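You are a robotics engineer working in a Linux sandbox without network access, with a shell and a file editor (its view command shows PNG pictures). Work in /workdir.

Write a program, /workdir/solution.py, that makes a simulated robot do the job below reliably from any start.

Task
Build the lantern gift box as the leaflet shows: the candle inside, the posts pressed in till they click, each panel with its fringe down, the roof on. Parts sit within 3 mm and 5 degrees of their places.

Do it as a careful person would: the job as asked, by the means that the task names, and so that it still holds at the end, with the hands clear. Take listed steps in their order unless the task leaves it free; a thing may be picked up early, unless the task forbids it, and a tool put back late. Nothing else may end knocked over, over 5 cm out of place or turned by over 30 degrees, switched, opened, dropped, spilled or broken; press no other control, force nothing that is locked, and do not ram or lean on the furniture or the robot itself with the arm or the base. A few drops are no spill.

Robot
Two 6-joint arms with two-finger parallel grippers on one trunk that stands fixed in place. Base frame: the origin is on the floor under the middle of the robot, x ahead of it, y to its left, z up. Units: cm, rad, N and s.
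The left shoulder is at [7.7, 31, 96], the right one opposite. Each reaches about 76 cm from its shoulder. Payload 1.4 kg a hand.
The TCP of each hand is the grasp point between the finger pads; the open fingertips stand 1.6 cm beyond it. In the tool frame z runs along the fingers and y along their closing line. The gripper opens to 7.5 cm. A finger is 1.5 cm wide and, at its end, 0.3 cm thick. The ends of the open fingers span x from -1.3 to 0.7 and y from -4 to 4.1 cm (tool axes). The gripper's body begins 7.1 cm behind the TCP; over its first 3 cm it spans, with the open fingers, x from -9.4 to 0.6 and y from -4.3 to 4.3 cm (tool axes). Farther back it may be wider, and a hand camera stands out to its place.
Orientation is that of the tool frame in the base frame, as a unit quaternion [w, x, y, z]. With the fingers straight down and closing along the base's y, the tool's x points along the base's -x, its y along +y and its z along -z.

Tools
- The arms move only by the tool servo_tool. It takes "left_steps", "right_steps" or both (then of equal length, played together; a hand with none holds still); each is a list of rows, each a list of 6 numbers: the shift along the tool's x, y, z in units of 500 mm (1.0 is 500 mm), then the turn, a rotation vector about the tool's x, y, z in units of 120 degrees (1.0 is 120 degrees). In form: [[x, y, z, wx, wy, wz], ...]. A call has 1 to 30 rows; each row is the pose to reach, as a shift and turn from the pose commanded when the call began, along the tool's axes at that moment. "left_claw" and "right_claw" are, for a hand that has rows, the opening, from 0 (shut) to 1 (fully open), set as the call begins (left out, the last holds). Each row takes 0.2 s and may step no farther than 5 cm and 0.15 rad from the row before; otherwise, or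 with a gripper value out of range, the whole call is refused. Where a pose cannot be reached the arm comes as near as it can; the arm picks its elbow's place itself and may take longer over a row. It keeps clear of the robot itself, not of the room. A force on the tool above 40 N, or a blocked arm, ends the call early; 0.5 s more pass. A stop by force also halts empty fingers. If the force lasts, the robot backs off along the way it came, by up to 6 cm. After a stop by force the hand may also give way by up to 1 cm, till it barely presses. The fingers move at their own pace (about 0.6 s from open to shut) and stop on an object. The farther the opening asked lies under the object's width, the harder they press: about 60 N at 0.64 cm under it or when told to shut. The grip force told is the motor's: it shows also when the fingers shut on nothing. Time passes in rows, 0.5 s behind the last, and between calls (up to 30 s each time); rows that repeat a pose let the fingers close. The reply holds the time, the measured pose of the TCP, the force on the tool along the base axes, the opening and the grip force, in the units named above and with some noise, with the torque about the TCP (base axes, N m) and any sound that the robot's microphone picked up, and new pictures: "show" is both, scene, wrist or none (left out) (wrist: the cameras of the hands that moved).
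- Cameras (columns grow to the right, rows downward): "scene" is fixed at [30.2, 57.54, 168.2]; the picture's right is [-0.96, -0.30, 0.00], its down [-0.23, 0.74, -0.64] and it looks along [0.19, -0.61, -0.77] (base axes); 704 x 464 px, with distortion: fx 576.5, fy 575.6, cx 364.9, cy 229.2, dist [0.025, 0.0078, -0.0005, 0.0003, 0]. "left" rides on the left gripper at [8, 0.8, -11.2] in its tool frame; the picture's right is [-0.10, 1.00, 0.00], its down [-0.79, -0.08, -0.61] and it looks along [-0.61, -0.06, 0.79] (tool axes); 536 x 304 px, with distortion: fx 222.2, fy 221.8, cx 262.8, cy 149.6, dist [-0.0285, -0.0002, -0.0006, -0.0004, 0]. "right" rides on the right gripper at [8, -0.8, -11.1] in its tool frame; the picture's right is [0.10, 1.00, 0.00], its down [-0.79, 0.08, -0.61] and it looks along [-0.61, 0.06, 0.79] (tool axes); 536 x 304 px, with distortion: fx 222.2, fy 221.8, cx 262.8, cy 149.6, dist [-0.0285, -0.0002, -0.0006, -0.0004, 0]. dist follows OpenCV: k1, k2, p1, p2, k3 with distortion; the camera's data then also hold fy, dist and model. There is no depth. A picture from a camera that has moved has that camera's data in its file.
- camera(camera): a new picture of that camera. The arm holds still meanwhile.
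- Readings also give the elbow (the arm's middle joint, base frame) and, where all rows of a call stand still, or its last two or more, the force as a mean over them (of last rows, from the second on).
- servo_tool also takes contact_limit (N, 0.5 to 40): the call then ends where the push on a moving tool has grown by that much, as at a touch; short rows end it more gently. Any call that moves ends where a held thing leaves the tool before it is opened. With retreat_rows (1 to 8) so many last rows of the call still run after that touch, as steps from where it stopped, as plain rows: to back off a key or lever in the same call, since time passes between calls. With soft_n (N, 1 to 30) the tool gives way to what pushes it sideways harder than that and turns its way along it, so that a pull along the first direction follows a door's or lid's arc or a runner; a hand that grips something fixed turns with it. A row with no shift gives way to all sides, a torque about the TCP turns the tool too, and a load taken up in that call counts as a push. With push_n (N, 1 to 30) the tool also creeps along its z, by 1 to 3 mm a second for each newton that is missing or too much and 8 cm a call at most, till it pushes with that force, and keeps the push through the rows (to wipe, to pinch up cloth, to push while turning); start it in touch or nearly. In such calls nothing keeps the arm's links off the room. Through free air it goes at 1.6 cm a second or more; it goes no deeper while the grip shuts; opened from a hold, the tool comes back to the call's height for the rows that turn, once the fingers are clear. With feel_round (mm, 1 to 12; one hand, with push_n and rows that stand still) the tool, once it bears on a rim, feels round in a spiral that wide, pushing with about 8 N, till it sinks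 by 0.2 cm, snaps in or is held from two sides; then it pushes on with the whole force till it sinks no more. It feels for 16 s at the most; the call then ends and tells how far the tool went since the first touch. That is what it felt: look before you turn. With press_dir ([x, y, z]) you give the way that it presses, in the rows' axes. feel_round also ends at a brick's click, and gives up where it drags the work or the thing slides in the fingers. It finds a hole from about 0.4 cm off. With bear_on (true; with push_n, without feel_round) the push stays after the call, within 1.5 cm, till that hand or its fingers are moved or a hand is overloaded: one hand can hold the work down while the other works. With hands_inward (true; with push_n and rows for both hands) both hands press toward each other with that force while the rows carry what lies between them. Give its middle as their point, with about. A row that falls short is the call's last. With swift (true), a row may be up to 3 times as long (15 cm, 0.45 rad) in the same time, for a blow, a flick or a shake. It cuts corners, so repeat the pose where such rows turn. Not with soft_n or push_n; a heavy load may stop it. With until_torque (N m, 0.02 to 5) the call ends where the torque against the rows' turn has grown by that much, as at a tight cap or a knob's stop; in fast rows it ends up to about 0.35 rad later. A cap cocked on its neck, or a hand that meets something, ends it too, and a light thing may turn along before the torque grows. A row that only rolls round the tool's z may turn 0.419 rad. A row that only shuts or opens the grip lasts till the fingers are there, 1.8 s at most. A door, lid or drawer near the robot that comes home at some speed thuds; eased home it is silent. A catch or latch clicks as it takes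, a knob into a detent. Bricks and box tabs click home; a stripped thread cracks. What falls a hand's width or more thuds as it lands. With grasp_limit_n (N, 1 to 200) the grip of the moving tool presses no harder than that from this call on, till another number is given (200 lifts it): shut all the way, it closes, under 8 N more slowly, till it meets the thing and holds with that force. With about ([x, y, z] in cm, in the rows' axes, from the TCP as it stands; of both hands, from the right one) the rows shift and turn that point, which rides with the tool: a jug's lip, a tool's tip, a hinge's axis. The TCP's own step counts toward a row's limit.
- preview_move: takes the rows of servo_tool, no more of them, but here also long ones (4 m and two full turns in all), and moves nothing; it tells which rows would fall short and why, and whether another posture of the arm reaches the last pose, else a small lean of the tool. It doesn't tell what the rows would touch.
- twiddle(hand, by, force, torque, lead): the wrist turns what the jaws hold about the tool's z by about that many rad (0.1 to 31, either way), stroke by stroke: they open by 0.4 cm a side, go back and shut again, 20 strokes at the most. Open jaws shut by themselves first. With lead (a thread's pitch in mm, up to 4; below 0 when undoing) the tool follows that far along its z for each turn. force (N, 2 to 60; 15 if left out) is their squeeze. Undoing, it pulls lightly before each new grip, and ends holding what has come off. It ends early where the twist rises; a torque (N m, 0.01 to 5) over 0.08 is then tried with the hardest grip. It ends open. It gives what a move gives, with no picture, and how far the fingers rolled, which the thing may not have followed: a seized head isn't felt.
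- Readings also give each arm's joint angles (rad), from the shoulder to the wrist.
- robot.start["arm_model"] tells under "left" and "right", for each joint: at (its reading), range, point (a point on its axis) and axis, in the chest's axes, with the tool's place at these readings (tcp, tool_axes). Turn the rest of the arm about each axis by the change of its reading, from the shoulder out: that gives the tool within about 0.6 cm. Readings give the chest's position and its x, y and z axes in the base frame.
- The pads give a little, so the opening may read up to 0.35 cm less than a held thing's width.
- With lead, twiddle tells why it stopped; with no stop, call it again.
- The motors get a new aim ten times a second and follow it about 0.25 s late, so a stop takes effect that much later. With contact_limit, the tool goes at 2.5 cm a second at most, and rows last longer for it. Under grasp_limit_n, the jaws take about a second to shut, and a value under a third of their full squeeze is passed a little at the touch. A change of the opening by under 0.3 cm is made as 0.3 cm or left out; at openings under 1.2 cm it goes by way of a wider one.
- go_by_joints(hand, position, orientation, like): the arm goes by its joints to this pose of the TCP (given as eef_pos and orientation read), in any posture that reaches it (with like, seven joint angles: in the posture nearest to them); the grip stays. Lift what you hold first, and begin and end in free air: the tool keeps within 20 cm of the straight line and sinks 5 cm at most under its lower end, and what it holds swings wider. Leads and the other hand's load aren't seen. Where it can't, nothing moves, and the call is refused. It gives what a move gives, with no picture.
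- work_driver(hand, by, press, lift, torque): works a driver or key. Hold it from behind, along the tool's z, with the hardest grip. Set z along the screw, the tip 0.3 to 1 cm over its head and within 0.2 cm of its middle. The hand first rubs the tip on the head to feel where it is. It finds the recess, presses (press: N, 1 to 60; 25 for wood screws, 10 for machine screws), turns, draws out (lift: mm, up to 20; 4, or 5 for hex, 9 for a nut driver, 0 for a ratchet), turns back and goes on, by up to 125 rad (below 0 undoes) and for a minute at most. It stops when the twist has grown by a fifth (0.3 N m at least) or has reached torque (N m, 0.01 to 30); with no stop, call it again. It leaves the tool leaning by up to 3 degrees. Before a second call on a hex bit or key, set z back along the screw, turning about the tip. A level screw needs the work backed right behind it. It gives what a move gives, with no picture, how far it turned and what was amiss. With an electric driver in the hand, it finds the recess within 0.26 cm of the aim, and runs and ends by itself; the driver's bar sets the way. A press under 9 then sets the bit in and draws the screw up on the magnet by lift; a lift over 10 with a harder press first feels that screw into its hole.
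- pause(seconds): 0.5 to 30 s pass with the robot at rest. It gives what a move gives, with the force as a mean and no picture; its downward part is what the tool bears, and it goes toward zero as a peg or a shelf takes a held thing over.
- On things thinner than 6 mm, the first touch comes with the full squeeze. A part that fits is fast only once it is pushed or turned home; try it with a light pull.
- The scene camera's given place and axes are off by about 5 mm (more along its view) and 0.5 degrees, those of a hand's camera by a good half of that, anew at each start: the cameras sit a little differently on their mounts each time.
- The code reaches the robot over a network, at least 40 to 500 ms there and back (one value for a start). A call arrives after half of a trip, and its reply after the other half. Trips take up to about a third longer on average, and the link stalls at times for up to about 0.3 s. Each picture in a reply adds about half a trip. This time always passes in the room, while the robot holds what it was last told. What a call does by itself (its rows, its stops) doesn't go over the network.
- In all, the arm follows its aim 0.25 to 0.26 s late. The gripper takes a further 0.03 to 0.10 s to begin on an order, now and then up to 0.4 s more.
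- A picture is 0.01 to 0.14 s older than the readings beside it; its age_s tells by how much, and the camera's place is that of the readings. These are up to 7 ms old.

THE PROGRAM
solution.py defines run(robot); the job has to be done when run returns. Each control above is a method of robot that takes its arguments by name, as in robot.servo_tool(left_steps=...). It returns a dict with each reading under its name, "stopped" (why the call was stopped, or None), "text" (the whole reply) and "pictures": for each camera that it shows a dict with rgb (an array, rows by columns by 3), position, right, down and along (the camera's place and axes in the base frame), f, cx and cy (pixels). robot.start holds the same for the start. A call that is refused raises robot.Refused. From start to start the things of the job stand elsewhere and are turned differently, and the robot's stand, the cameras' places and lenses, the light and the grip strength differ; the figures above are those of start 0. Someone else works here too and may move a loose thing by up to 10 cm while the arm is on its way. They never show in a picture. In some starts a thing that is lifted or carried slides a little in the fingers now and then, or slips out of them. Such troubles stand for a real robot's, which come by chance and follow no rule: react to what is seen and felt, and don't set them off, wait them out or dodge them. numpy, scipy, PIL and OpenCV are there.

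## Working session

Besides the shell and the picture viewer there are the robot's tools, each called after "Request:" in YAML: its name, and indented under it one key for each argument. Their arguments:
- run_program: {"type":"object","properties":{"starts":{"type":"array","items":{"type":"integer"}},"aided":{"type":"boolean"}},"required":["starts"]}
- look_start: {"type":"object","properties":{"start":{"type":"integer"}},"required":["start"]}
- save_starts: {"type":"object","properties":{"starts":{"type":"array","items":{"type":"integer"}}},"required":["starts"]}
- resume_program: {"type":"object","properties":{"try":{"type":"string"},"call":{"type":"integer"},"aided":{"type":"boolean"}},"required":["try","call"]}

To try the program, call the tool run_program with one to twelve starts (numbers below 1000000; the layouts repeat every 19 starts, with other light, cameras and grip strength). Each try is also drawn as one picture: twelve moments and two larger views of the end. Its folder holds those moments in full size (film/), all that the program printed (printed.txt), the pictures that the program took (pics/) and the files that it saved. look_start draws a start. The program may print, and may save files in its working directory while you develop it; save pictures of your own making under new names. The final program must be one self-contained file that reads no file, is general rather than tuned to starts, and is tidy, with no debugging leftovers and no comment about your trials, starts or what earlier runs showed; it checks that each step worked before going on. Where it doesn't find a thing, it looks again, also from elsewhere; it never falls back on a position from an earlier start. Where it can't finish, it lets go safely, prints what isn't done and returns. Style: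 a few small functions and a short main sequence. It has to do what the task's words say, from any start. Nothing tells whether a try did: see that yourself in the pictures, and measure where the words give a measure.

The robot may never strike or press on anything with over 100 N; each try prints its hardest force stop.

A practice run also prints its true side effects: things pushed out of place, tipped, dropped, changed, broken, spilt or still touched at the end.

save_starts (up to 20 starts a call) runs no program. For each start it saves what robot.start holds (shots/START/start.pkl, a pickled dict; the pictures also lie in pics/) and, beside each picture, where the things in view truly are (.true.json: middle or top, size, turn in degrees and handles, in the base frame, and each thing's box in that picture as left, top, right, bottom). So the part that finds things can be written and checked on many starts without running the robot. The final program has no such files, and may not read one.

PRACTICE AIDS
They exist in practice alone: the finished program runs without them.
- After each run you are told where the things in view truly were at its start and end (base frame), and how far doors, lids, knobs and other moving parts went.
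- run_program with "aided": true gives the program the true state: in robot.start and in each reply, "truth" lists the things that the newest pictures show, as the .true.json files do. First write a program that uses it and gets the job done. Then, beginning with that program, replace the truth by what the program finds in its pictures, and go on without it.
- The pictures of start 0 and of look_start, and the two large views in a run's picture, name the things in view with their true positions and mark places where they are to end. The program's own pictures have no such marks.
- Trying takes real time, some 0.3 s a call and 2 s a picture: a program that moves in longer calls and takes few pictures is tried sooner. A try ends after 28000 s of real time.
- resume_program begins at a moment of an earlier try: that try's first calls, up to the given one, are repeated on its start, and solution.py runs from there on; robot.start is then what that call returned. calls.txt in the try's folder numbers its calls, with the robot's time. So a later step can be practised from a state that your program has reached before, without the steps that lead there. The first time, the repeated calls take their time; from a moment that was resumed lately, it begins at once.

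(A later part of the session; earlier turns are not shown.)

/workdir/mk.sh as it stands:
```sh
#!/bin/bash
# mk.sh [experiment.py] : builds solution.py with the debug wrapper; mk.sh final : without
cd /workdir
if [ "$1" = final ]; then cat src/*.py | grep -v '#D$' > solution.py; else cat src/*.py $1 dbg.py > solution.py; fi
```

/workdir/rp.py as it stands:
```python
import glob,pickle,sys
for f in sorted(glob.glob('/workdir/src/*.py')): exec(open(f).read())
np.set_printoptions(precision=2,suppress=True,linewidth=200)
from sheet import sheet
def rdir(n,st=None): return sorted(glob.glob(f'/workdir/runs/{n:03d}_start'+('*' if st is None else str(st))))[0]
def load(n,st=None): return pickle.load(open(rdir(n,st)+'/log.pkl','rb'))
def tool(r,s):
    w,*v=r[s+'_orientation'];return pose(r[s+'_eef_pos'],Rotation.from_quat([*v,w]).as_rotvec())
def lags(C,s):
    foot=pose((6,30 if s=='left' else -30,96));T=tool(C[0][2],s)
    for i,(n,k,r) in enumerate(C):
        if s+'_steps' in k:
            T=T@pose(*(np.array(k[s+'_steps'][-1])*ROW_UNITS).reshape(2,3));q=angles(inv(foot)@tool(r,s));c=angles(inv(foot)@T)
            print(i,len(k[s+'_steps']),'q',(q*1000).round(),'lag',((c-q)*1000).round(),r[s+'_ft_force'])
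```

```bash
cd /workdir && ./mk.sh final && grep -nE 'say\(|#D|tell_plan|open\(|pickle|truth|< 2:' solution.py; diff final_042.py solution.py; python3 mock.py 14 2>&1 | tail -2; cp -r src src_046; cp solution.py final_046.py; md5sum solution.py
```

```text
811a812,821
>     def displays(self, arm):
>         """Poses in which a hand can show its load, with their cost: as it is, with the wrist unrolled, or farther out."""
>         yield 0, arm.aim()
>         for cost, shift in ((.25, 2 * Z), (.5, (6, 6 * np.sign(arm.foot[1, 3]), 2))):
>             T = pose(shift) @ arm.load.pose() @ pose(turn=arm.q[5] * Z)
>             shown = T @ inv(arm.held())
>             if (leeway(arm.solve(shown)) > .05 and self.hand_room(shown, arm.opening, ()) > 2
>                     and self.room(moved(T, arm.load.outline[:, :3])) > 1):
>                 yield cost, shown
> 
814,818c824,825
<         T, shows = arm.load.pose(), [(0, arm.aim())]
<         unrolled = T @ pose(2 * Z, arm.q[5] * Z) @ inv(arm.held())
<         if leeway(arm.solve(unrolled)) > .05 and self.hand_room(unrolled, arm.opening, ()) > 2:
<             shows.append((.25, unrolled))
<         for turn, away, (cost, shown) in product(np.arange(-.9, 1, .3), (22, 28, 34), shows):
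---
>         for turn, away, (cost, shown) in product(np.arange(-.9, 1, .3), (22, 28, 34), self.displays(arm)):
>             T = shown @ arm.held()
821c828
<             goal = pose(T[:3, 3] - away * ahead + 13 * Z) @ pointing(heading, .6)
---
>             goal = pose(T[:3, 3] - away * ahead + 12 * Z) @ pointing(heading, .6)
1174c1181
<         """Looks where the part has got to. A post counts only if it was heard to click."""
---
>         """Looks where the part has got to. A post must have clicked; a panel may slide the last bit by itself."""
1181c1188,1189
<         return self.arm.snapped if self.way.presses else abs(self.offset()).max() < .45
---
>         slack = (.45, .45, max(.45, .16 * self.way.sinks))
>         return self.arm.snapped if self.way.presses else (abs(self.offset()) < slack).all()
The lantern is built.
14 [] installed 10 calls 294
600b27454aea655aa6e2d6e1da33a90b  solution.py
```

Request:
run_program:
  starts: [1938,1939,1940,1941,1942,1943,1944,1945,1946,1947]

```text
start 1938: the program ran to its end; ended at 687 s after 365 calls; force stops 0; side effects: none; picture: runs/046_start1938/film.png
truly, at the start (base frame, cm): lantern base middle [44.3, 1.0, 75.2], turned -176.0 degrees; battery candle middle [67.0, 26.8, 76.8], turned -160.0 degrees; lantern panel middle [46.0, 23.7, 79.6], turned -121.0 degrees; lantern panel middle [49.2, 21.8, 79.6], turned -121.0 degrees; lantern panel middle [52.3, 19.8, 79.6], turned -121.0 degrees; lantern panel middle [55.5, 17.9, 79.6], turned -121.0 degrees; lantern roof middle [55.3, -38.9, 77.5], turned 16.0 degrees; lantern post middle [48.0, -12.9, 80.5], turned -98.0 degrees; lantern post middle [53.5, -13.7, 80.5], turned -98.0 degrees; lantern post middle [47.2, -18.5,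 80.5], turned -98.0 degrees; lantern post middle [52.7, -19.3, 80.5], turned -98.0 degrees; post stand middle [50.3, -16.1, 75.1], turned -98.0 degrees; panel rack middle [50.8, 20.8, 75.2], turned -121.0 degrees; yellow gift soap middle [49.0, 71.5, 75.6], turned 0.0 degrees
truly, at the end (base frame, cm): lantern base middle [35.3, 0.1, 75.2], turned 180.0 degrees; battery candle middle [35.3, 0.1, 78.5], turned 144.0 degrees; lantern panel middle [39.9, 0.1, 81.2], turned 90.0 degrees; lantern panel middle [35.3, 4.7, 81.2], turned 180.0 degrees; lantern panel middle [30.7, 0.1, 81.2], turned 90.0 degrees; lantern panel middle [35.3, -4.5, 81.2], turned 180.0 degrees; lantern roof middle [35.4, 0.1, 89.1], turned 90.0 degrees; lantern post middle [30.7, 4.7, 80.7], turned -89.0 degrees; lantern post middle [30.7, -4.5, 80.7], turned 0.0 degrees; lantern post middle [39.9, -4.5, 80.7], turned -90.0 degrees; lantern post middle [39.9, 4.7, 80.7], turned 1.0 degrees
The panel missed its seat.
The lantern is built.

start 1939: the program ran to its end; ended at 601 s after 307 calls; force stops 0; side effects: none; picture: runs/046_start1939/film.png
truly, at the start (base frame, cm): lantern base middle [47.3, 4.0, 75.2], turned -139.0 degrees; battery candle middle [33.2, 13.7, 76.8], turned 5.0 degrees; lantern panel middle [49.0, 25.6, 79.6], turned -111.0 degrees; lantern panel middle [52.4, 24.3, 79.6], turned -111.0 degrees; lantern panel middle [55.9, 22.9, 79.6], turned -111.0 degrees; lantern panel middle [59.3, 21.6, 79.6], turned -111.0 degrees; lantern roof middle [48.3, -41.7, 77.5], turned -37.0 degrees; lantern post middle [48.2, -15.8, 80.5], turned -113.0 degrees; lantern post middle [53.4, -18.0, 80.5], turned -113.0 degrees; lantern post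 middle [46.1, -21.0, 80.5], turned -113.0 degrees; lantern post middle [51.2, -23.2, 80.5], turned -113.0 degrees; post stand middle [49.7, -19.5, 75.1], turned -113.0 degrees; yellow gift soap middle [39.0, 71.5, 75.6], turned 0.0 degrees; panel rack middle [54.2, 23.6, 75.2], turned -111.0 degrees; red gift tray right inner wall middle [37.0, 81.7, 74.1], turned to 0.0 degrees (shut 90.0, open 0.0)
truly, at the end (base frame, cm): lantern base middle [34.6, -0.2, 75.2], turned 179.0 degrees; battery candle middle [34.7, -0.2, 78.5], turned 41.0 degrees; lantern panel middle [34.5, -4.8, 81.2], turned 179.0 degrees; lantern panel middle [39.2, -0.3, 81.2], turned 89.0 degrees; lantern panel middle [34.6, 4.4, 81.2], turned 179.0 degrees; lantern panel middle [30.0, -0.2, 81.2], turned 90.0 degrees; lantern roof middle [34.7, -0.3, 89.1], turned 0.0 degrees; lantern post middle [39.2, -4.9, 80.7], turned 179.0 degrees; lantern post middle [30.1, 4.4, 80.7], turned -1.0 degrees; lantern post middle [30.0, -4.8, 80.7], turned -1.0 degrees; lantern post middle [39.3, 4.3, 80.7], turned -1.0 degrees
truly, parts that move: red gift tray right inner wall turns from 90 (shut) to 0 (open) degrees: 0 at the start, 0 to 0 on the way, 0 at the end; red gift tray right front ear turns from 90 (shut) to 0 (open) degrees: 0 at the start, 0 to 0 on the way, 0 at the end; red gift tray right wall top turns from 90 (shut) to 0 (open) degrees: 0 at the start, 0 to 0 on the way, 0 at the end
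The lantern is built.

start 1940: the program ran to its end; ended at 733 s after 352 calls; force stops 0; side effects: none; picture: runs/046_start1940/film.png
truly, at the start (base frame, cm): lantern base middle [52.3, -7.2, 75.2], turned -86.0 degrees; battery candle middle [43.7, 11.1, 76.8], turned -104.0 degrees; lantern panel middle [52.1, 11.5, 79.6], turned -79.0 degrees; lantern panel middle [55.7, 12.2, 79.6], turned -79.0 degrees; lantern panel middle [59.3, 12.9, 79.6], turned -79.0 degrees; lantern panel middle [63.0, 13.6, 79.6], turned -79.0 degrees; lantern roof middle [55.7, -43.5, 77.5], turned -15.0 degrees; lantern post middle [38.8, -23.8, 80.5], turned -73.0 degrees; lantern post middle [44.1, -22.2, 80.5], turned -73.0 degrees; lantern post middle [40.4, -29.2, 80.5], turned -73.0 degrees; lantern post middle [45.7, -27.6, 80.5], turned -73.0 degrees; post stand middle [42.2, -25.7, 75.1], turned -73.0 degrees; yellow gift soap middle [39.0, 61.5, 75.6], turned 0.0 degrees; red gift tray right inner wall middle [37.0, 71.7, 74.1], turned to 0.0 degrees (shut 90.0, open 0.0); red gift tray right wall top middle [37.0, 74.5, 74.1], turned to 0.0 degrees (shut 90.0, open 0.0); red gift tray right front ear middle [27.4, 77.0, 74.1], turned to 0.0 degrees (shut 90.0, open 0.0)
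truly, at the end (base frame, cm): lantern base middle [33.9, -6.0, 75.2], turned -90.0 degrees; battery candle middle [33.8, -6.1, 78.5], turned -127.0 degrees; lantern panel middle [38.5, -6.1, 81.2], turned -90.0 degrees; lantern panel middle [33.8, -1.4, 81.2], turned 0.0 degrees; lantern panel middle [29.2, -6.1, 81.2], turned -90.0 degrees; lantern panel middle [33.9, -10.6, 81.2], turned 0.0 degrees; lantern roof middle [33.9, -6.1, 89.1], turned 1.0 degrees; lantern post middle [29.2, -1.5, 80.7], turned 0.0 degrees; lantern post middle [38.4, -1.4, 80.7], turned -89.0 degrees; lantern post middle [29.3, -10.7, 80.7], turned 1.0 degrees; lantern post middle [38.5, -10.6, 80.7], turned -89.0 degrees; post stand middle [42.0, -25.8, 75.1], turned -74.0 degrees
truly, parts that move: red gift tray right inner wall turns from 90 (shut) to 0 (open) degrees: 0 at the start, 0 to 0 on the way, 0 at the end; red gift tray right wall top turns from 90 (shut) to 0 (open) degrees: 0 at the start, 0 to 0 on the way, 0 at the end; red gift tray right front ear turns from 90 (shut) to 0 (open) degrees: 0 at the start, 0 to 0 on the way, 0 at the end; red gift tray right outer wall turns from 90 (shut) to 0 (open) degrees: 0 at the start, 0 to 0 on the way, 0 at the end; red gift tray right back ear turns from 90 (shut) to 0 (open) degrees: 0 at the start, 0 to 0 on the way, 0 at the end
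The post missed its seat.
The panel missed its seat.
The lantern is built.

start 1941: the program ran to its end; ended at 726 s after 328 calls; force stops 0; side effects: none; picture: runs/046_start1941/film.png
truly, at the start (base frame, cm): lantern base middle [48.5, 5.6, 75.2], turned -27.0 degrees; battery candle middle [46.8, 43.7, 76.8], turned 23.0 degrees; lantern panel middle [54.4, 26.7, 79.6], turned -109.0 degrees; lantern panel middle [57.9, 25.5, 79.6], turned -109.0 degrees; lantern panel middle [61.4, 24.3, 79.6], turned -109.0 degrees; lantern panel middle [65.0, 23.2, 79.6], turned -109.0 degrees; lantern roof middle [57.0, -40.3, 77.5], turned 70.0 degrees; lantern post middle [48.9, -16.2, 80.5], turned -76.0 degrees; lantern post middle [54.3, -14.8, 80.5], turned -76.0 degrees; lantern post middle [50.2, -21.6, 80.5], turned -76.0 degrees; lantern post middle [55.6, -20.3, 80.5], turned -76.0 degrees; post stand middle [52.2, -18.2, 75.1], turned -76.0 degrees; yellow gift soap middle [49.0, 71.5, 75.6], turned 0.0 degrees; panel rack middle [59.7, 24.9, 75.2], turned -109.0 degrees
truly, at the end (base frame, cm): lantern base middle [37.2, 0.0, 75.2], turned 0.0 degrees; battery candle middle [37.1, 0.0, 78.5], turned -87.0 degrees; lantern panel middle [41.7, 0.1, 81.2], turned 90.0 degrees; lantern panel middle [37.1, 4.6, 81.2], turned -180.0 degrees; lantern panel middle [32.6, -0.1, 81.2], turned 91.0 degrees; lantern panel middle [37.2, -4.6, 81.2], turned -180.0 degrees; lantern roof middle [37.2, 0.0, 89.1], turned 91.0 degrees; lantern post middle [32.6, -4.6, 80.7], turned 0.0 degrees; lantern post middle [32.5, 4.6, 80.7], turned 1.0 degrees; lantern post middle [41.8, -4.5, 80.7], turned -90.0 degrees; lantern post middle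 [41.7, 4.7, 80.7], turned 0.0 degrees
truly, parts that move: red gift tray right inner wall turns from 90 (shut) to 0 (open) degrees: 0 at the start, 0 to 0 on the way, 0 at the end; red gift tray right wall top turns from 90 (shut) to 0 (open) degrees: 0 at the start, 0 to 0 on the way, 0 at the end; red gift tray right outer wall turns from 90 (shut) to 0 (open) degrees: 0 at the start, 0 to 0 on the way, 0 at the end; red gift tray right back ear turns from 90 (shut) to 0 (open) degrees: 0 at the start, 0 to 0 on the way, 0 at the end
The post missed its seat.
The lantern is built.

start 1942: the program ran to its end; ended at 735 s after 319 calls; force stops 0; side effects: none; picture: runs/046_start1942/film.png
truly, at the start (base frame, cm): lantern base middle [53.3, 7.0, 75.2], turned -91.0 degrees; battery candle middle [45.0, 33.2, 76.8], turned -163.0 degrees; lantern panel middle [35.6, 21.9, 79.6], turned -80.0 degrees; lantern panel middle [39.2, 22.6, 79.6], turned -80.0 degrees; lantern panel middle [42.8, 23.2, 79.6], turned -80.0 degrees; lantern panel middle [46.5, 23.9, 79.6], turned -80.0 degrees; lantern roof middle [54.3, -31.2, 77.5], turned -178.0 degrees; lantern post middle [48.8, -5.8, 80.5], turned -115.0 degrees; lantern post middle [53.9, -8.2, 80.5], turned -115.0 degrees; lantern post middle [46.4, -10.9, 80.5], turned -115.0 degrees; lantern post middle [51.5, -13.2, 80.5], turned -115.0 degrees; panel rack middle [41.0, 22.9, 75.2], turned -80.0 degrees; yellow gift soap middle [39.0, 76.5, 75.6], turned 0.0 degrees
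truly, at the end (base frame, cm): lantern base middle [34.6, 0.1, 75.2], turned -91.0 degrees; battery candle middle [34.7, 0.1, 78.5], turned 86.0 degrees; lantern panel middle [34.7, 4.7, 81.2], turned -1.0 degrees; lantern panel middle [30.1, 0.2, 81.2], turned -91.0 degrees; lantern panel middle [34.6, -4.5, 81.2], turned -1.0 degrees; lantern panel middle [39.3, 0.0, 81.2], turned -91.0 degrees; lantern roof middle [34.7, 0.0, 89.1], turned -91.0 degrees; lantern post middle [39.2, -4.6, 80.7], turned -91.0 degrees; lantern post middle [30.0, -4.5, 80.7], turned -91.0 degrees; lantern post middle [30.1, 4.7, 80.7], turned -91.0 degrees; lantern post middle [39.3, 4.6, 80.7], turned -1.0 degrees; yellow gift soap middle [39.0, 76.5, 75.6], turned 0.0 degrees; panel rack middle [40.8, 22.9, 75.2], turned -79.0 degrees
The panel missed its seat.
The panel missed its seat.
The panel missed its seat.
The lantern is built.

start 1943: the program ran to its end; ended at 707 s after 303 calls; force stops 0; side effects: none; picture: runs/046_start1943/film.png
truly, at the start (base frame, cm): lantern base middle [62.2, 24.2, 75.2], turned -20.0 degrees; battery candle middle [61.4, 47.9, 76.8], turned -128.0 degrees; lantern panel middle [38.4, 43.7, 79.6], turned -108.0 degrees; lantern panel middle [41.9, 42.5, 79.6], turned -108.0 degrees; lantern panel middle [45.4, 41.4, 79.6], turned -108.0 degrees; lantern panel middle [49.0, 40.2, 79.6], turned -108.0 degrees; lantern roof middle [48.1, -13.7, 77.5], turned -105.0 degrees; lantern post middle [34.9, 18.5, 80.5], turned -93.0 degrees; lantern post middle [40.5, 18.2, 80.5], turned -93.0 degrees; lantern post middle [34.7, 12.9, 80.5], turned -93.0 degrees; lantern post middle [40.3, 12.7, 80.5], turned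 -93.0 degrees; panel rack middle [43.7, 41.9, 75.2], turned -108.0 degrees; post stand middle [37.6, 15.6, 75.1], turned -93.0 degrees
truly, at the end (base frame, cm): lantern base middle [33.4, 0.3, 75.2], turned -90.0 degrees; battery candle middle [33.4, 0.2, 78.5], turned -116.0 degrees; lantern panel middle [38.1, 0.3, 81.2], turned 90.0 degrees; lantern panel middle [33.4, 5.0, 81.2], turned -180.0 degrees; lantern panel middle [28.9, 0.2, 81.2], turned 90.0 degrees; lantern panel middle [33.5, -4.3, 81.2], turned -180.0 degrees; lantern roof middle [33.5, 0.3, 89.1], turned -90.0 degrees; lantern post middle [28.8, 4.9, 80.7], turned -179.0 degrees; lantern post middle [38.1, -4.3, 80.7], turned -179.0 degrees; lantern post middle [38.0, 4.9, 80.7], turned 0.0 degrees; lantern post middle [28.9, -4.3, 80.7], turned -180.0 degrees; panel rack middle [43.5, 42.0, 75.2], turned -108.0 degrees
Trouble: the roof slipped out.
The lantern is built.

start 1944: the program ran to its end; ended at 630 s after 293 calls; force stops 0; side effects: none; picture: runs/046_start1944/film.png
truly, at the start (base frame, cm): lantern base middle [45.1, 3.5, 75.2], turned 140.0 degrees; battery candle middle [48.6, 32.2, 76.8], turned 41.0 degrees; lantern panel middle [41.9, 19.9, 79.6], turned -87.0 degrees; lantern panel middle [45.6, 20.1, 79.6], turned -87.0 degrees; lantern panel middle [49.3, 20.3, 79.6], turned -87.0 degrees; lantern panel middle [53.0, 20.5, 79.6], turned -87.0 degrees; lantern roof middle [43.9, -30.1, 77.5], turned 76.0 degrees; lantern post middle [46.5, -11.9, 80.5], turned -83.0 degrees; lantern post middle [52.0, -11.3, 80.5], turned -83.0 degrees; lantern post middle [47.1, -17.5, 80.5], turned -83.0 degrees; lantern post middle [52.7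, -16.8, 80.5], turned -83.0 degrees; yellow gift soap middle [39.0, 71.5, 75.6], turned 0.0 degrees; panel rack middle [47.5, 20.2, 75.2], turned -87.0 degrees
truly, at the end (base frame, cm): lantern base middle [36.4, 1.0, 75.2], turned 90.0 degrees; lantern panel middle [41.0, 1.0, 81.2], turned -90.0 degrees; lantern panel middle [36.3, 5.6, 81.2], turned 0.0 degrees; lantern panel middle [31.8, 1.0, 81.2], turned -90.0 degrees; lantern panel middle [36.4, -3.7, 81.2], turned 0.0 degrees; lantern roof middle [36.5, 1.0, 89.1], turned 91.0 degrees; lantern post middle [41.0, -3.6, 80.7], turned -180.0 degrees; lantern post middle [31.8, 5.6, 80.7], turned 0.0 degrees; lantern post middle [31.8, -3.6, 80.7], turned 1.0 degrees; lantern post middle [41.0, 5.6, 80.7], turned 1.0 degrees; yellow gift soap middle [39.0, 71.5, 75.6], turned 0.0 degrees; red gift tray right inner wall middle [37.0, 81.7, 74.1], turned to 0.0 degrees (shut 90.0, open 0.0); red gift tray right front ear middle [27.4, 87.0, 74.1], turned to 0.0 degrees (shut 90.0, open 0.0); red gift tray right wall top middle [37.0, 84.5, 74.1], turned to 0.0 degrees (shut 90.0, open 0.0)
truly, parts that move: red gift tray right inner wall turns from 90 (shut) to 0 (open) degrees: 0 at the start, 0 to 0 on the way, 0 at the end; red gift tray right front ear turns from 90 (shut) to 0 (open) degrees: 0 at the start, 0 to 0 on the way, 0 at the end; red gift tray right wall top turns from 90 (shut) to 0 (open) degrees: 0 at the start, 0 to 0 on the way, 0 at the end
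Trouble: the roof has moved.
The lantern is built.

start 1945: the program ran to its end; ended at 755 s after 345 calls; force stops 0; side effects: none; picture: runs/046_start1945/film.png
truly, at the start (base frame, cm): lantern base middle [36.3, 10.5, 75.2], turned 78.0 degrees; battery candle middle [56.8, 19.4, 76.8], turned 104.0 degrees; lantern panel middle [38.2, 25.4, 79.6], turned -82.0 degrees; lantern panel middle [41.9, 25.9, 79.6], turned -82.0 degrees; lantern panel middle [45.6, 26.4, 79.6], turned -82.0 degrees; lantern panel middle [49.2, 27.0, 79.6], turned -82.0 degrees; lantern roof middle [46.0, -20.6, 77.5], turned 124.0 degrees; lantern post middle [48.9, 1.5, 80.5], turned -70.0 degrees; lantern post middle [54.1, 3.4, 80.5], turned -70.0 degrees; lantern post middle [50.8, -3.7, 80.5], turned -70.0 degrees; lantern post middle [56.0, -1.9, 80.5], turned -70.0 degrees; post stand middle [52.5, -0.2, 75.1], turned -70.0 degrees; panel rack middle [43.7, 26.2, 75.2], turned -82.0 degrees; yellow gift soap middle [39.0, 81.5, 75.6], turned 0.0 degrees
truly, at the end (base frame, cm): lantern base middle [34.3, -0.1, 75.2], turned 91.0 degrees; battery candle middle [34.2, -0.1, 78.5], turned -10.0 degrees; lantern panel middle [34.3, 4.5, 81.2], turned 1.0 degrees; lantern panel middle [29.7, -0.1, 81.2], turned -89.0 degrees; lantern panel middle [34.4, -4.7, 81.2], turned 1.0 degrees; lantern panel middle [39.0, -0.1, 81.2], turned -89.0 degrees; lantern roof middle [34.4, -0.1, 89.1], turned -179.0 degrees; lantern post middle [29.7, 4.5, 80.7], turned -89.0 degrees; lantern post middle [29.8, -4.7, 80.7], turned -179.0 degrees; lantern post middle [39.0, -4.6, 80.7], turned -88.0 degrees; lantern post middle [38.9, 4.6, 80.7], turned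 -89.0 degrees; panel rack middle [43.4, 26.1, 75.2], turned -82.0 degrees
The post missed its seat.
The post missed its seat.
The lantern is built.

start 1946: the program ran to its end; ended at 694 s after 338 calls; force stops 0; side effects: none; picture: runs/046_start1946/film.png
truly, at the start (base frame, cm): lantern base middle [44.2, 1.3, 75.2], turned -114.0 degrees; battery candle middle [51.0, 45.1, 76.8], turned 46.0 degrees; lantern panel middle [41.8, 23.4, 79.6], turned -125.0 degrees; lantern panel middle [44.8, 21.3, 79.6], turned -125.0 degrees; lantern panel middle [47.9, 19.1, 79.6], turned -125.0 degrees; lantern panel middle [50.9, 17.0, 79.6], turned -125.0 degrees; lantern roof middle [45.3, -32.1, 77.5], turned 0.0 degrees; lantern post middle [50.4, -12.5, 80.5], turned -87.0 degrees; lantern post middle [56.0, -12.2, 80.5], turned -87.0 degrees; lantern post middle [50.7, -18.1, 80.5], turned -87.0 degrees; lantern post middle [56.3, -17.8, 80.5], turned -87.0 degrees; yellow gift soap middle [39.0, 71.5, 75.6], turned 0.0 degrees; panel rack middle [46.3, 20.2, 75.2], turned -125.0 degrees; red gift tray right inner wall middle [37.0, 81.7, 74.1], turned to 0.0 degrees (shut 90.0, open 0.0)
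truly, at the end (base frame, cm): lantern base middle [36.2, 0.0, 75.2], turned -92.0 degrees; battery candle middle [36.2, 0.0, 78.5], turned 26.0 degrees; lantern panel middle [36.4, 4.5, 81.2], turned 178.0 degrees; lantern panel middle [31.7, 0.1, 81.2], turned 88.0 degrees; lantern panel middle [36.1, -4.7, 81.2], turned 178.0 degrees; lantern panel middle [40.8, -0.1, 81.2], turned 88.0 degrees; lantern roof middle [36.2, -0.1, 89.1], turned 88.0 degrees; lantern post middle [40.9, 4.4, 80.7], turned -91.0 degrees; lantern post middle [31.5, -4.5, 80.7], turned -2.0 degrees; lantern post middle [31.7, 4.7, 80.7], turned -1.0 degrees; lantern post middle [40.7, -4.8, 80.7], turned -92.0 degrees
truly, parts that move: red gift tray right inner wall turns from 90 (shut) to 0 (open) degrees: 0 at the start, 0 to 0 on the way, 0 at the end; red gift tray right front ear turns from 90 (shut) to 0 (open) degrees: 0 at the start, 0 to 0 on the way, 0 at the end; red gift tray right wall top turns from 90 (shut) to 0 (open) degrees: 0 at the start, 0 to 0 on the way, 0 at the end
The panel missed its seat.
The lantern is built.

start 1947: the program ran to its end; ended at 645 s after 308 calls; force stops 0; side effects: none; picture: runs/046_start1947/film.png
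truly, at the start (base frame, cm): lantern base middle [63.8, 5.4, 75.2], turned -92.0 degrees; battery candle middle [52.0, -4.0, 76.8], turned 85.0 degrees; lantern panel middle [38.8, 17.8, 79.6], turned -102.0 degrees; lantern panel middle [42.5, 17.0, 79.6], turned -102.0 degrees; lantern panel middle [46.1, 16.2, 79.6], turned -102.0 degrees; lantern panel middle [49.7, 15.5, 79.6], turned -102.0 degrees; lantern roof middle [57.1, -39.7, 77.5], turned 73.0 degrees; lantern post middle [49.8, -16.4, 80.5], turned -104.0 degrees; lantern post middle [55.3, -17.8, 80.5], turned -104.0 degrees; lantern post middle [48.4, -21.8, 80.5], turned -104.0 degrees; lantern post middle [53.9, -23.2, 80.5], turned -104.0 degrees; post stand middle [51.9, -19.8, 75.1], turned -104.0 degrees; yellow gift soap middle [44.0, 66.5, 75.6], turned 0.0 degrees; panel rack middle [44.3, 16.6, 75.2], turned -102.0 degrees
truly, at the end (base frame, cm): lantern base middle [35.0, -0.1, 75.2], turned -180.0 degrees; battery candle middle [35.1, -0.2, 78.5], turned 62.0 degrees; lantern panel middle [39.7, -0.1, 81.2], turned -89.0 degrees; lantern panel middle [35.0, 4.5, 81.2], turned 1.0 degrees; lantern panel middle [30.5, -0.2, 81.2], turned -90.0 degrees; lantern panel middle [35.1, -4.7, 81.2], turned 0.0 degrees; lantern roof middle [35.1, -0.1, 89.1], turned 90.0 degrees; lantern post middle [39.6, 4.5, 80.7], turned -179.0 degrees; lantern post middle [30.5, -4.7, 80.7], turned 0.0 degrees; lantern post middle [39.7, -4.7, 80.7], turned -89.0 degrees; lantern post middle [30.4, 4.5, 80.7], turned 0.0 degrees
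truly, parts that move: red gift tray right front ear turns from 90 (shut) to 0 (open) degrees: 0 at the start, 0 to 0 on the way, 0 at the end; red gift tray right inner wall turns from 90 (shut) to 0 (open) degrees: 0 at the start, 0 to 0 on the way, 0 at the end; red gift tray right wall top turns from 90 (shut) to 0 (open) degrees: 0 at the start, 0 to 0 on the way, 0 at the end; red gift tray right outer wall turns from 90 (shut) to 0 (open) degrees: 0 at the start, 0 to 0 on the way, 0 at the end
The candle missed its seat.
The lantern is built.
```

```bash
cd /workdir && md5sum solution.py final_046.py && ls runs | tail -20 && ls runs/046_start1944 && ls runs/046_start1944/pics | head -100 && cat sheet.py
```

```text
600b27454aea655aa6e2d6e1da33a90b  solution.py
600b27454aea655aa6e2d6e1da33a90b  final_046.py
043_start1916
043_start1917
043_start1918
043_start1926
044_start1914
044_start299
045_start306
045_start308
045_start315
045_start318
046_start1938
046_start1939
046_start1940
046_start1941
046_start1942
046_start1943
046_start1944
046_start1945
046_start1946
046_start1947
calls.txt
film
film.png
pics
printed.txt
solution.py
000_left.json
000_left.png
000_right.json
000_right.png
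000_scene.json
000_scene.png
004_scene.json
004_scene.png
007_left.json
007_left.png
009_left.json
009_left.png
012_left.json
012_left.png
016_right.json
016_right.png
019_right.json
019_right.png
022_right.json
022_right.png
029_left.json
029_left.png
032_left.json
032_left.png
034_left.json
034_left.png
039_left.json
039_left.png
048_left.json
048_left.png
053_left.json
053_left.png
057_left.json
057_left.png
059_left.json
059_left.png
063_left.json
063_left.png
066_left.json
066_left.png
068_left.json
068_left.png
072_left.json
072_left.png
075_left.json
075_left.png
084_right.json
084_right.png
086_right.json
086_right.png
088_right.json
088_right.png
092_right.json
092_right.png
095_right.json
095_right.png
097_right.json
097_right.png
099_right.json
099_right.png
105_right.json
105_right.png
109_right.json
109_right.png
112_right.json
112_right.png
115_right.json
115_right.png
117_right.json
117_right.png
120_right.json
120_right.png
123_right.json
123_right.png
126_right.json
126_right.png
128_right.json
128_right.png
132_right.json
132_right.png
136_right.json
136_right.png
139_right.json
139_right.png
141_right.json
141_right.png
144_right.json
144_right.png
147_right.json
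147_right.png
149_right.json
149_right.png
153_right.json
153_right.png
155_right.json
155_right.png
158_right.json
158_right.png
162_right.json
162_right.png
import cv2,numpy as np,sys
def sheet(ims,out,cols=2,fx=1.3):
    ims=[cv2.resize(cv2.imread(i) if isinstance(i,str) else i,None,fx=fx,fy=fx,interpolation=cv2.INTER_CUBIC) for i in ims]
    h=max(i.shape[0] for i in ims);w=max(i.shape[1] for i in ims)
    ims=[np.pad(i,((0,h-i.shape[0]+2),(0,w-i.shape[1]+2),(0,0))) for i in ims]
    while len(ims)%cols: ims.append(ims[0]*0)
    cv2.imwrite(out,np.vstack([np.hstack(ims[j:j+cols]) for j in range(0,len(ims),cols)]))
if __name__=='__main__': sheet(sys.argv[4:],sys.argv[1],int(sys.argv[2]),float(sys.argv[3]))
```

```bash
cd /workdir && cat runs/046_start1944/printed.txt | head -60; sed -n 1,200p solution.py
```

```text
Trouble: the roof has moved.
The lantern is built.
"""Builds the lantern gift box: candle, four posts, four panels, roof.

The base is first brought to where both arms reach it well. Every part is then carried upright, as it
stands on the table or in its holder, so that the panels keep their fringes down. A "source" is a thing
that supplies parts: the stand, the rack, the candle or the roof.

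One Kalman filter holds the places of all things and the errors of both arms and all cameras.
It is fed with the edges of known shapes in the pictures. Units: cm, rad, N.
"""
from collections import namedtuple
from contextlib import suppress
from copy import deepcopy
from functools import lru_cache
from itertools import product

import cv2
import numpy as np
from numpy.linalg import inv, norm
from scipy.spatial import ConvexHull
from scipy.spatial.transform import Rotation

X, Y, Z = np.eye(3)
QUARTER = np.pi / 2
TABLE, TABLE_EDGE = 74.0, 25.0


class Trouble(Exception):
    """A step did not work."""


# ---------------------------------------------------------------- frames

def pose(shift=(0, 0, 0), turn=(0, 0, 0)):
    T = np.eye(4)
    T[:3, :3] = cv2.Rodrigues(np.array(turn, float))[0]
    T[:3, 3] = shift
    return T


def twist(T):
    return np.r_[T[:3, 3], Rotation.from_matrix(T[:3, :3]).as_rotvec()]


def moved(T, points):
    return points @ T[:3, :3].T + T[:3, 3]


def adjoint(T):
    R = T[:3, :3]
    return np.block([[R, np.cross(T[:3, 3], R.T).T], [0 * R, R]])


def yaw(T):
    return np.arctan2(T[1, 0], T[0, 0])


def raised(T, height):
    return pose(height * Z) @ T


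def turns(count, whole=2 * np.pi):
    return [pose(turn=whole * k / count * Z) for k in range(count)]


def grid(xs, ys):
    return np.array([(x, y, 0) for x in xs for y in ys])


# ---------------------------------------------------------------- shapes

BLUE, RED, MAROON, DARK, WOOD, GOLD, CREAM, BROWN, WAX, IVORY, HAND = range(11)
TINT = np.array([[.50, .62, .76], [.62, .11, .15], [.26, .04, .07], [.09, .06, .07], [.66, .56, .42],
                 [.62, .48, .17], [.53, .45, .33], [.31, .20, .12], [.68, .67, .62], [.72, .66, .53], [0, 0, 0]])
LATITUDE = np.array([.08, .6, .6, .5, .14, .4, .2, .2, .1, .2, 1])
CORNERS = np.array([(1, 1), (-1, 1), (-1, -1), (1, -1)])


class Solid:
    """The convex body between two rings of corners, with points along its edges."""

    def __init__(self, lower, upper, top, side=None):
        self.corners = np.vstack([lower, upper])
        self.planes = np.unique(ConvexHull(self.corners).equations.round(6), axis=0)
        self.colours = np.where(self.planes[:, 2] > .5, top, top if side is None else side)
        starts = np.vstack([lower, upper, lower])
        spans = np.vstack([np.roll(lower, 1, 0), np.roll(upper, 1, 0), upper]) - starts
        self.outline = np.array([[*(start + span * (i + 1) / (n + 1)), *span / norm(span)]
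                                 for start, span in zip(starts, spans)
                                 for n in [int(norm(span) / .33) + (.25 < norm(span) < .33) * 2] for i in range(n)])


def distance(points, solids):
    """How far the nearest of the points is from the solids."""
    return min(np.c_[points @ solid.planes[:, :3].T + solid.planes[:, 3], points - solid.corners.max(0),
                     solid.corners.min(0) - points].max(1).min(initial=9) for solid in solids)


def ring(wide, deep, z, at=(0, 0)):
    return np.c_[CORNERS * (wide, deep) / 2 + at, [z] * 4]


def circle(radius, z):
    angles = np.arange(16) * np.pi / 8
    return np.c_[radius * np.cos(angles), radius * np.sin(angles), [z] * 16]


def box(wide, deep, low, high, *colours, at=(0, 0)):
    return Solid(ring(wide, deep, low, at), ring(wide, deep, high, at), *colours)


def taper(low_width, low, high_width, high, colour):
    return Solid(ring(low_width, low_width, low), ring(high_width, high_width, high), colour)


def turned(colour, *profile):
    """A round body with these pairs of radius and height."""
    return [Solid(circle(*lower), circle(*upper), colour) for lower, upper in zip(profile, profile[1:])]


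DECK, FLOOR, SOCKET, POST, TENON, PANEL, RIM = 2.4, 1.6, 4.6, 10.0, 1.4, 9.7, .8
WALLS = [((4.1, 12.56), (s * 4.23, 0)) for s in (1, -1)] + [((12.56, 4.1), (0, s * 4.23)) for s in (1, -1)]
SLOPES = [((7, .96), (5, 1.5)), ((5, 1.5), (3, 2.45)), ((3, 2.45), (1.3, 3.95))]
SHAPES = {
    'base': [box(13.58, 13.58, .32, .98, DARK), box(4.4, 4.4, .98, FLOOR, GOLD),
             *[box(*size, .98, DECK, RED, MAROON, at=at) for size, at in WALLS],
             *[box(1.22, 1.22, 2.3, DECK + .005, DARK, at=at) for at in CORNERS * SOCKET]],
    'stand': [box(10, 10, 0, 2.2, WOOD)],
    'rack': [box(10, 13.9, 0, 2.4, BROWN)],
    'candle': turned(WAX, (1.66, 0), (2.05, .4), (2.05, 3.7)) + turned(GOLD, (.3, 3.4), (.5, 4.3), (.1, 5.6)),
    'post': [box(1.8, 1.8, 0, POST - .15, DARK), box(1.07, 1.07, .15 - TENON, 0, WOOD)],
    'panel': [box(8.1, .3, 0, PANEL, IVORY, CREAM)],
    'roof': [box(12.4, 12.4, 0, RIM, DARK), box(14, 14, RIM, .96, RED),
             *[taper(2 * a, low, 2 * b, high, RED) for (a, low), (b, high) in SLOPES],
             *[Solid(*[ring(.22, .22, z + .07, corner * (a - .1)) for a, z in slope], GOLD)
               for corner, slope in product(CORNERS, SLOPES)],
             *turned(GOLD, (.9, 4.2), (.6, 4.95), (1.05, 5), (1.05, 6.5), (.4, 7))],
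}
PERIOD = {'base': QUARTER, 'stand': QUARTER, 'rack': np.pi, 'candle': .3, 'post': QUARTER, 'panel': np.pi, 'roof': QUARTER}

# How a part is handled: the height, headings and lean of its grip; its symmetry; the fingers' opening, closed width and
# force; how much it may shift in them; the height to come from; the aim needed; how deep it sinks into its seat, from
# what depth on it has entered; and the forces that press it home.
Way = namedtuple('Way', 'grip headings lean symmetry opening width squeeze give approach tolerance sinks entered presses')
WAYS = {
    'base': Way(FLOOR, 4, .17, 4, 6, 4.1, 200, 1, 2.4, .4, 0, 0, ()),
    'candle': Way(3.1, 12, .17, 12, 6.5, 4, 25, 1, 5, .25, DECK - FLOOR, .3, ()),
    'post': Way(4.8, 4, .26, 4, 3.8, 1.72, 200, 1, 7.7, .25, TENON, .3, (12, 20, 28, 36)),
    'panel': Way(PANEL - 1.5, 2, .17, 2, 2, .21, 200, .3, 4, .2, POST, .8, ()),
    'roof': Way(6.1, 12, .17, 4, 4.5, 2.05, 200, 1, 4, .2, RIM, .3, ()),
}


# ---------------------------------------------------------------- the filter and what it tracks

class Filter:
    """The errors of all frames, with their covariance."""

    def __init__(self):
        self.x, self.P = np.zeros(0), np.zeros((0, 0))

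    def add(self, spread):
        first = len(self.x)
        self.x, self.P = np.pad(self.x, (0, len(spread))), np.pad(self.P, (0, len(spread)))
        self.P[first:, first:] = np.diag(np.square(spread))
        return slice(first, len(self.x))

    def fade(self, slot, keep, spread):
        self.x[slot] *= keep
        self.P[slot] *= keep
        self.P[:, slot] *= keep
        self.P[slot, slot] += (1 - keep ** 2) * np.diag(np.square(spread))


class Thing:
    """A frame that stands in the room or rides on another one."""

    def __init__(self, state, kind, parent=None, local=None, spread=(0,) * 6):
        self.state, self.kind, self.parent, self.local = state, kind, parent, local
        self.slot = state.add(spread)
        self.solids = SHAPES.get(kind, [])
        self.outline = np.vstack([np.zeros((0, 6))] + [solid.outline for solid in self.solids])
        self.foot = np.array([corner for solid in self.solids[:1] for corner in solid.corners[:len(solid.corners) // 2]])
        self.match = self.seen = None
        self.parts, self.bad_grasps, self.drawn = [self], [], 0 * Z
        self.holes = [(parent, local)] if parent else []
        self.lost = local is None

    def pose(self):
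        error = self.state.x[self.slot]
        T = self.local @ pose(error[:3], error[3:])
        return self.parent.pose() @ T if self.parent else T

    def jacobian(self):
        J = self.parent.jacobian() if self.parent else np.zeros((6, len(self.state.x)))
        J[:, self.slot] = adjoint(self.pose())
        return J

    def put(self, parent, local, spread):
        self.parent, self.local, self.lost = parent, local, False
        self.state.fade(self.slot, 0, spread)
```

View /workdir/runs/046_start1944/film.png

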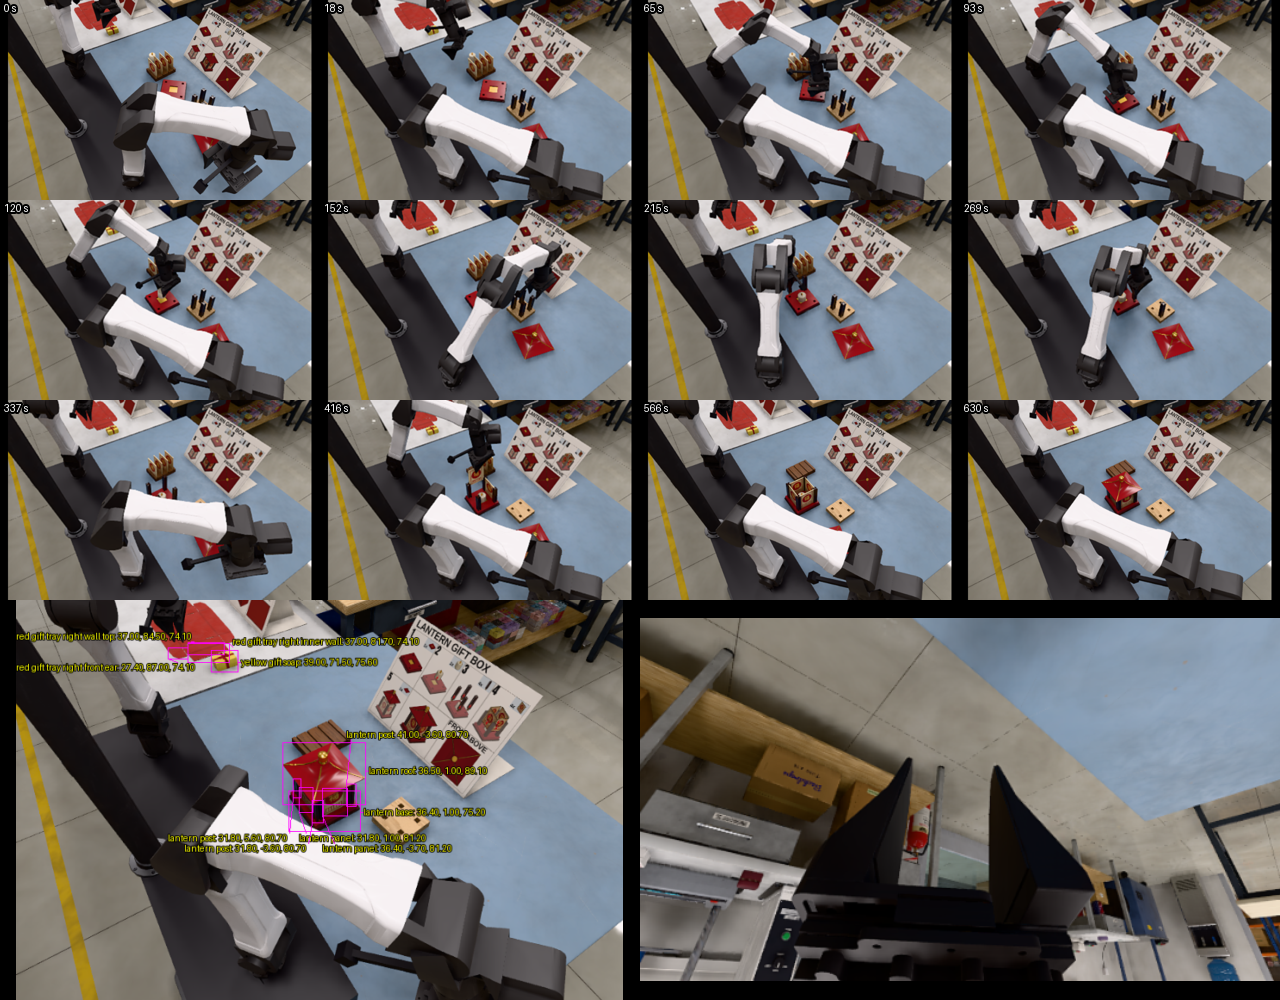

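```bash
cd /workdir && ls runs/046_start1944/film; ls runs/046_start1944/pics/*.png | tail -30 | tr '\n' ' '
```

```text
00_0s.png
01_18s.png
02_65s.png
03_93s.png
04_120s.png
05_152s.png
06_215s.png
07_269s.png
08_337s.png
09_416s.png
10_566s.png
11_630s.png
runs/046_start1944/pics/248_left.png runs/046_start1944/pics/251_left.png runs/046_start1944/pics/253_left.png runs/046_start1944/pics/255_left.png runs/046_start1944/pics/260_right.png runs/046_start1944/pics/266_left.png runs/046_start1944/pics/268_left.png runs/046_start1944/pics/272_left.png runs/046_start1944/pics/275_left.png runs/046_start1944/pics/278_left.png runs/046_start1944/pics/280_left.png runs/046_start1944/pics/282_left.png runs/046_start1944/pics/285_left.png runs/046_start1944/pics/288_left.png runs/046_start1944/pics/291_left.png runs/046_start1944/pics/294_left.png runs/046_start1944/pics/297_left.png runs/046_start1944/pics/303_right.png runs/046_start1944/pics/306_right.png runs/046_start1944/pics/308_scene.png runs/046_start1944/pics/310_left.png runs/046_start1944/pics/314_right.png runs/046_start1944/pics/316_right.png runs/046_start1944/pics/318_right.png runs/046_start1944/pics/321_right.png runs/046_start1944/pics/324_right.png runs/046_start1944/pics/328_right.png runs/046_start1944/pics/330_right.png runs/046_start1944/pics/333_right.png runs/046_start1944/pics/336_right.png 
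```

```bash
cd /workdir && P=runs/046_start1944/pics && python3 sheet.py /tmp/s1944.png 2 1.2 $P/294_left.png $P/297_left.png $P/303_right.png $P/310_left.png $P/328_right.png $P/336_right.png
```

```text
(no output)
```

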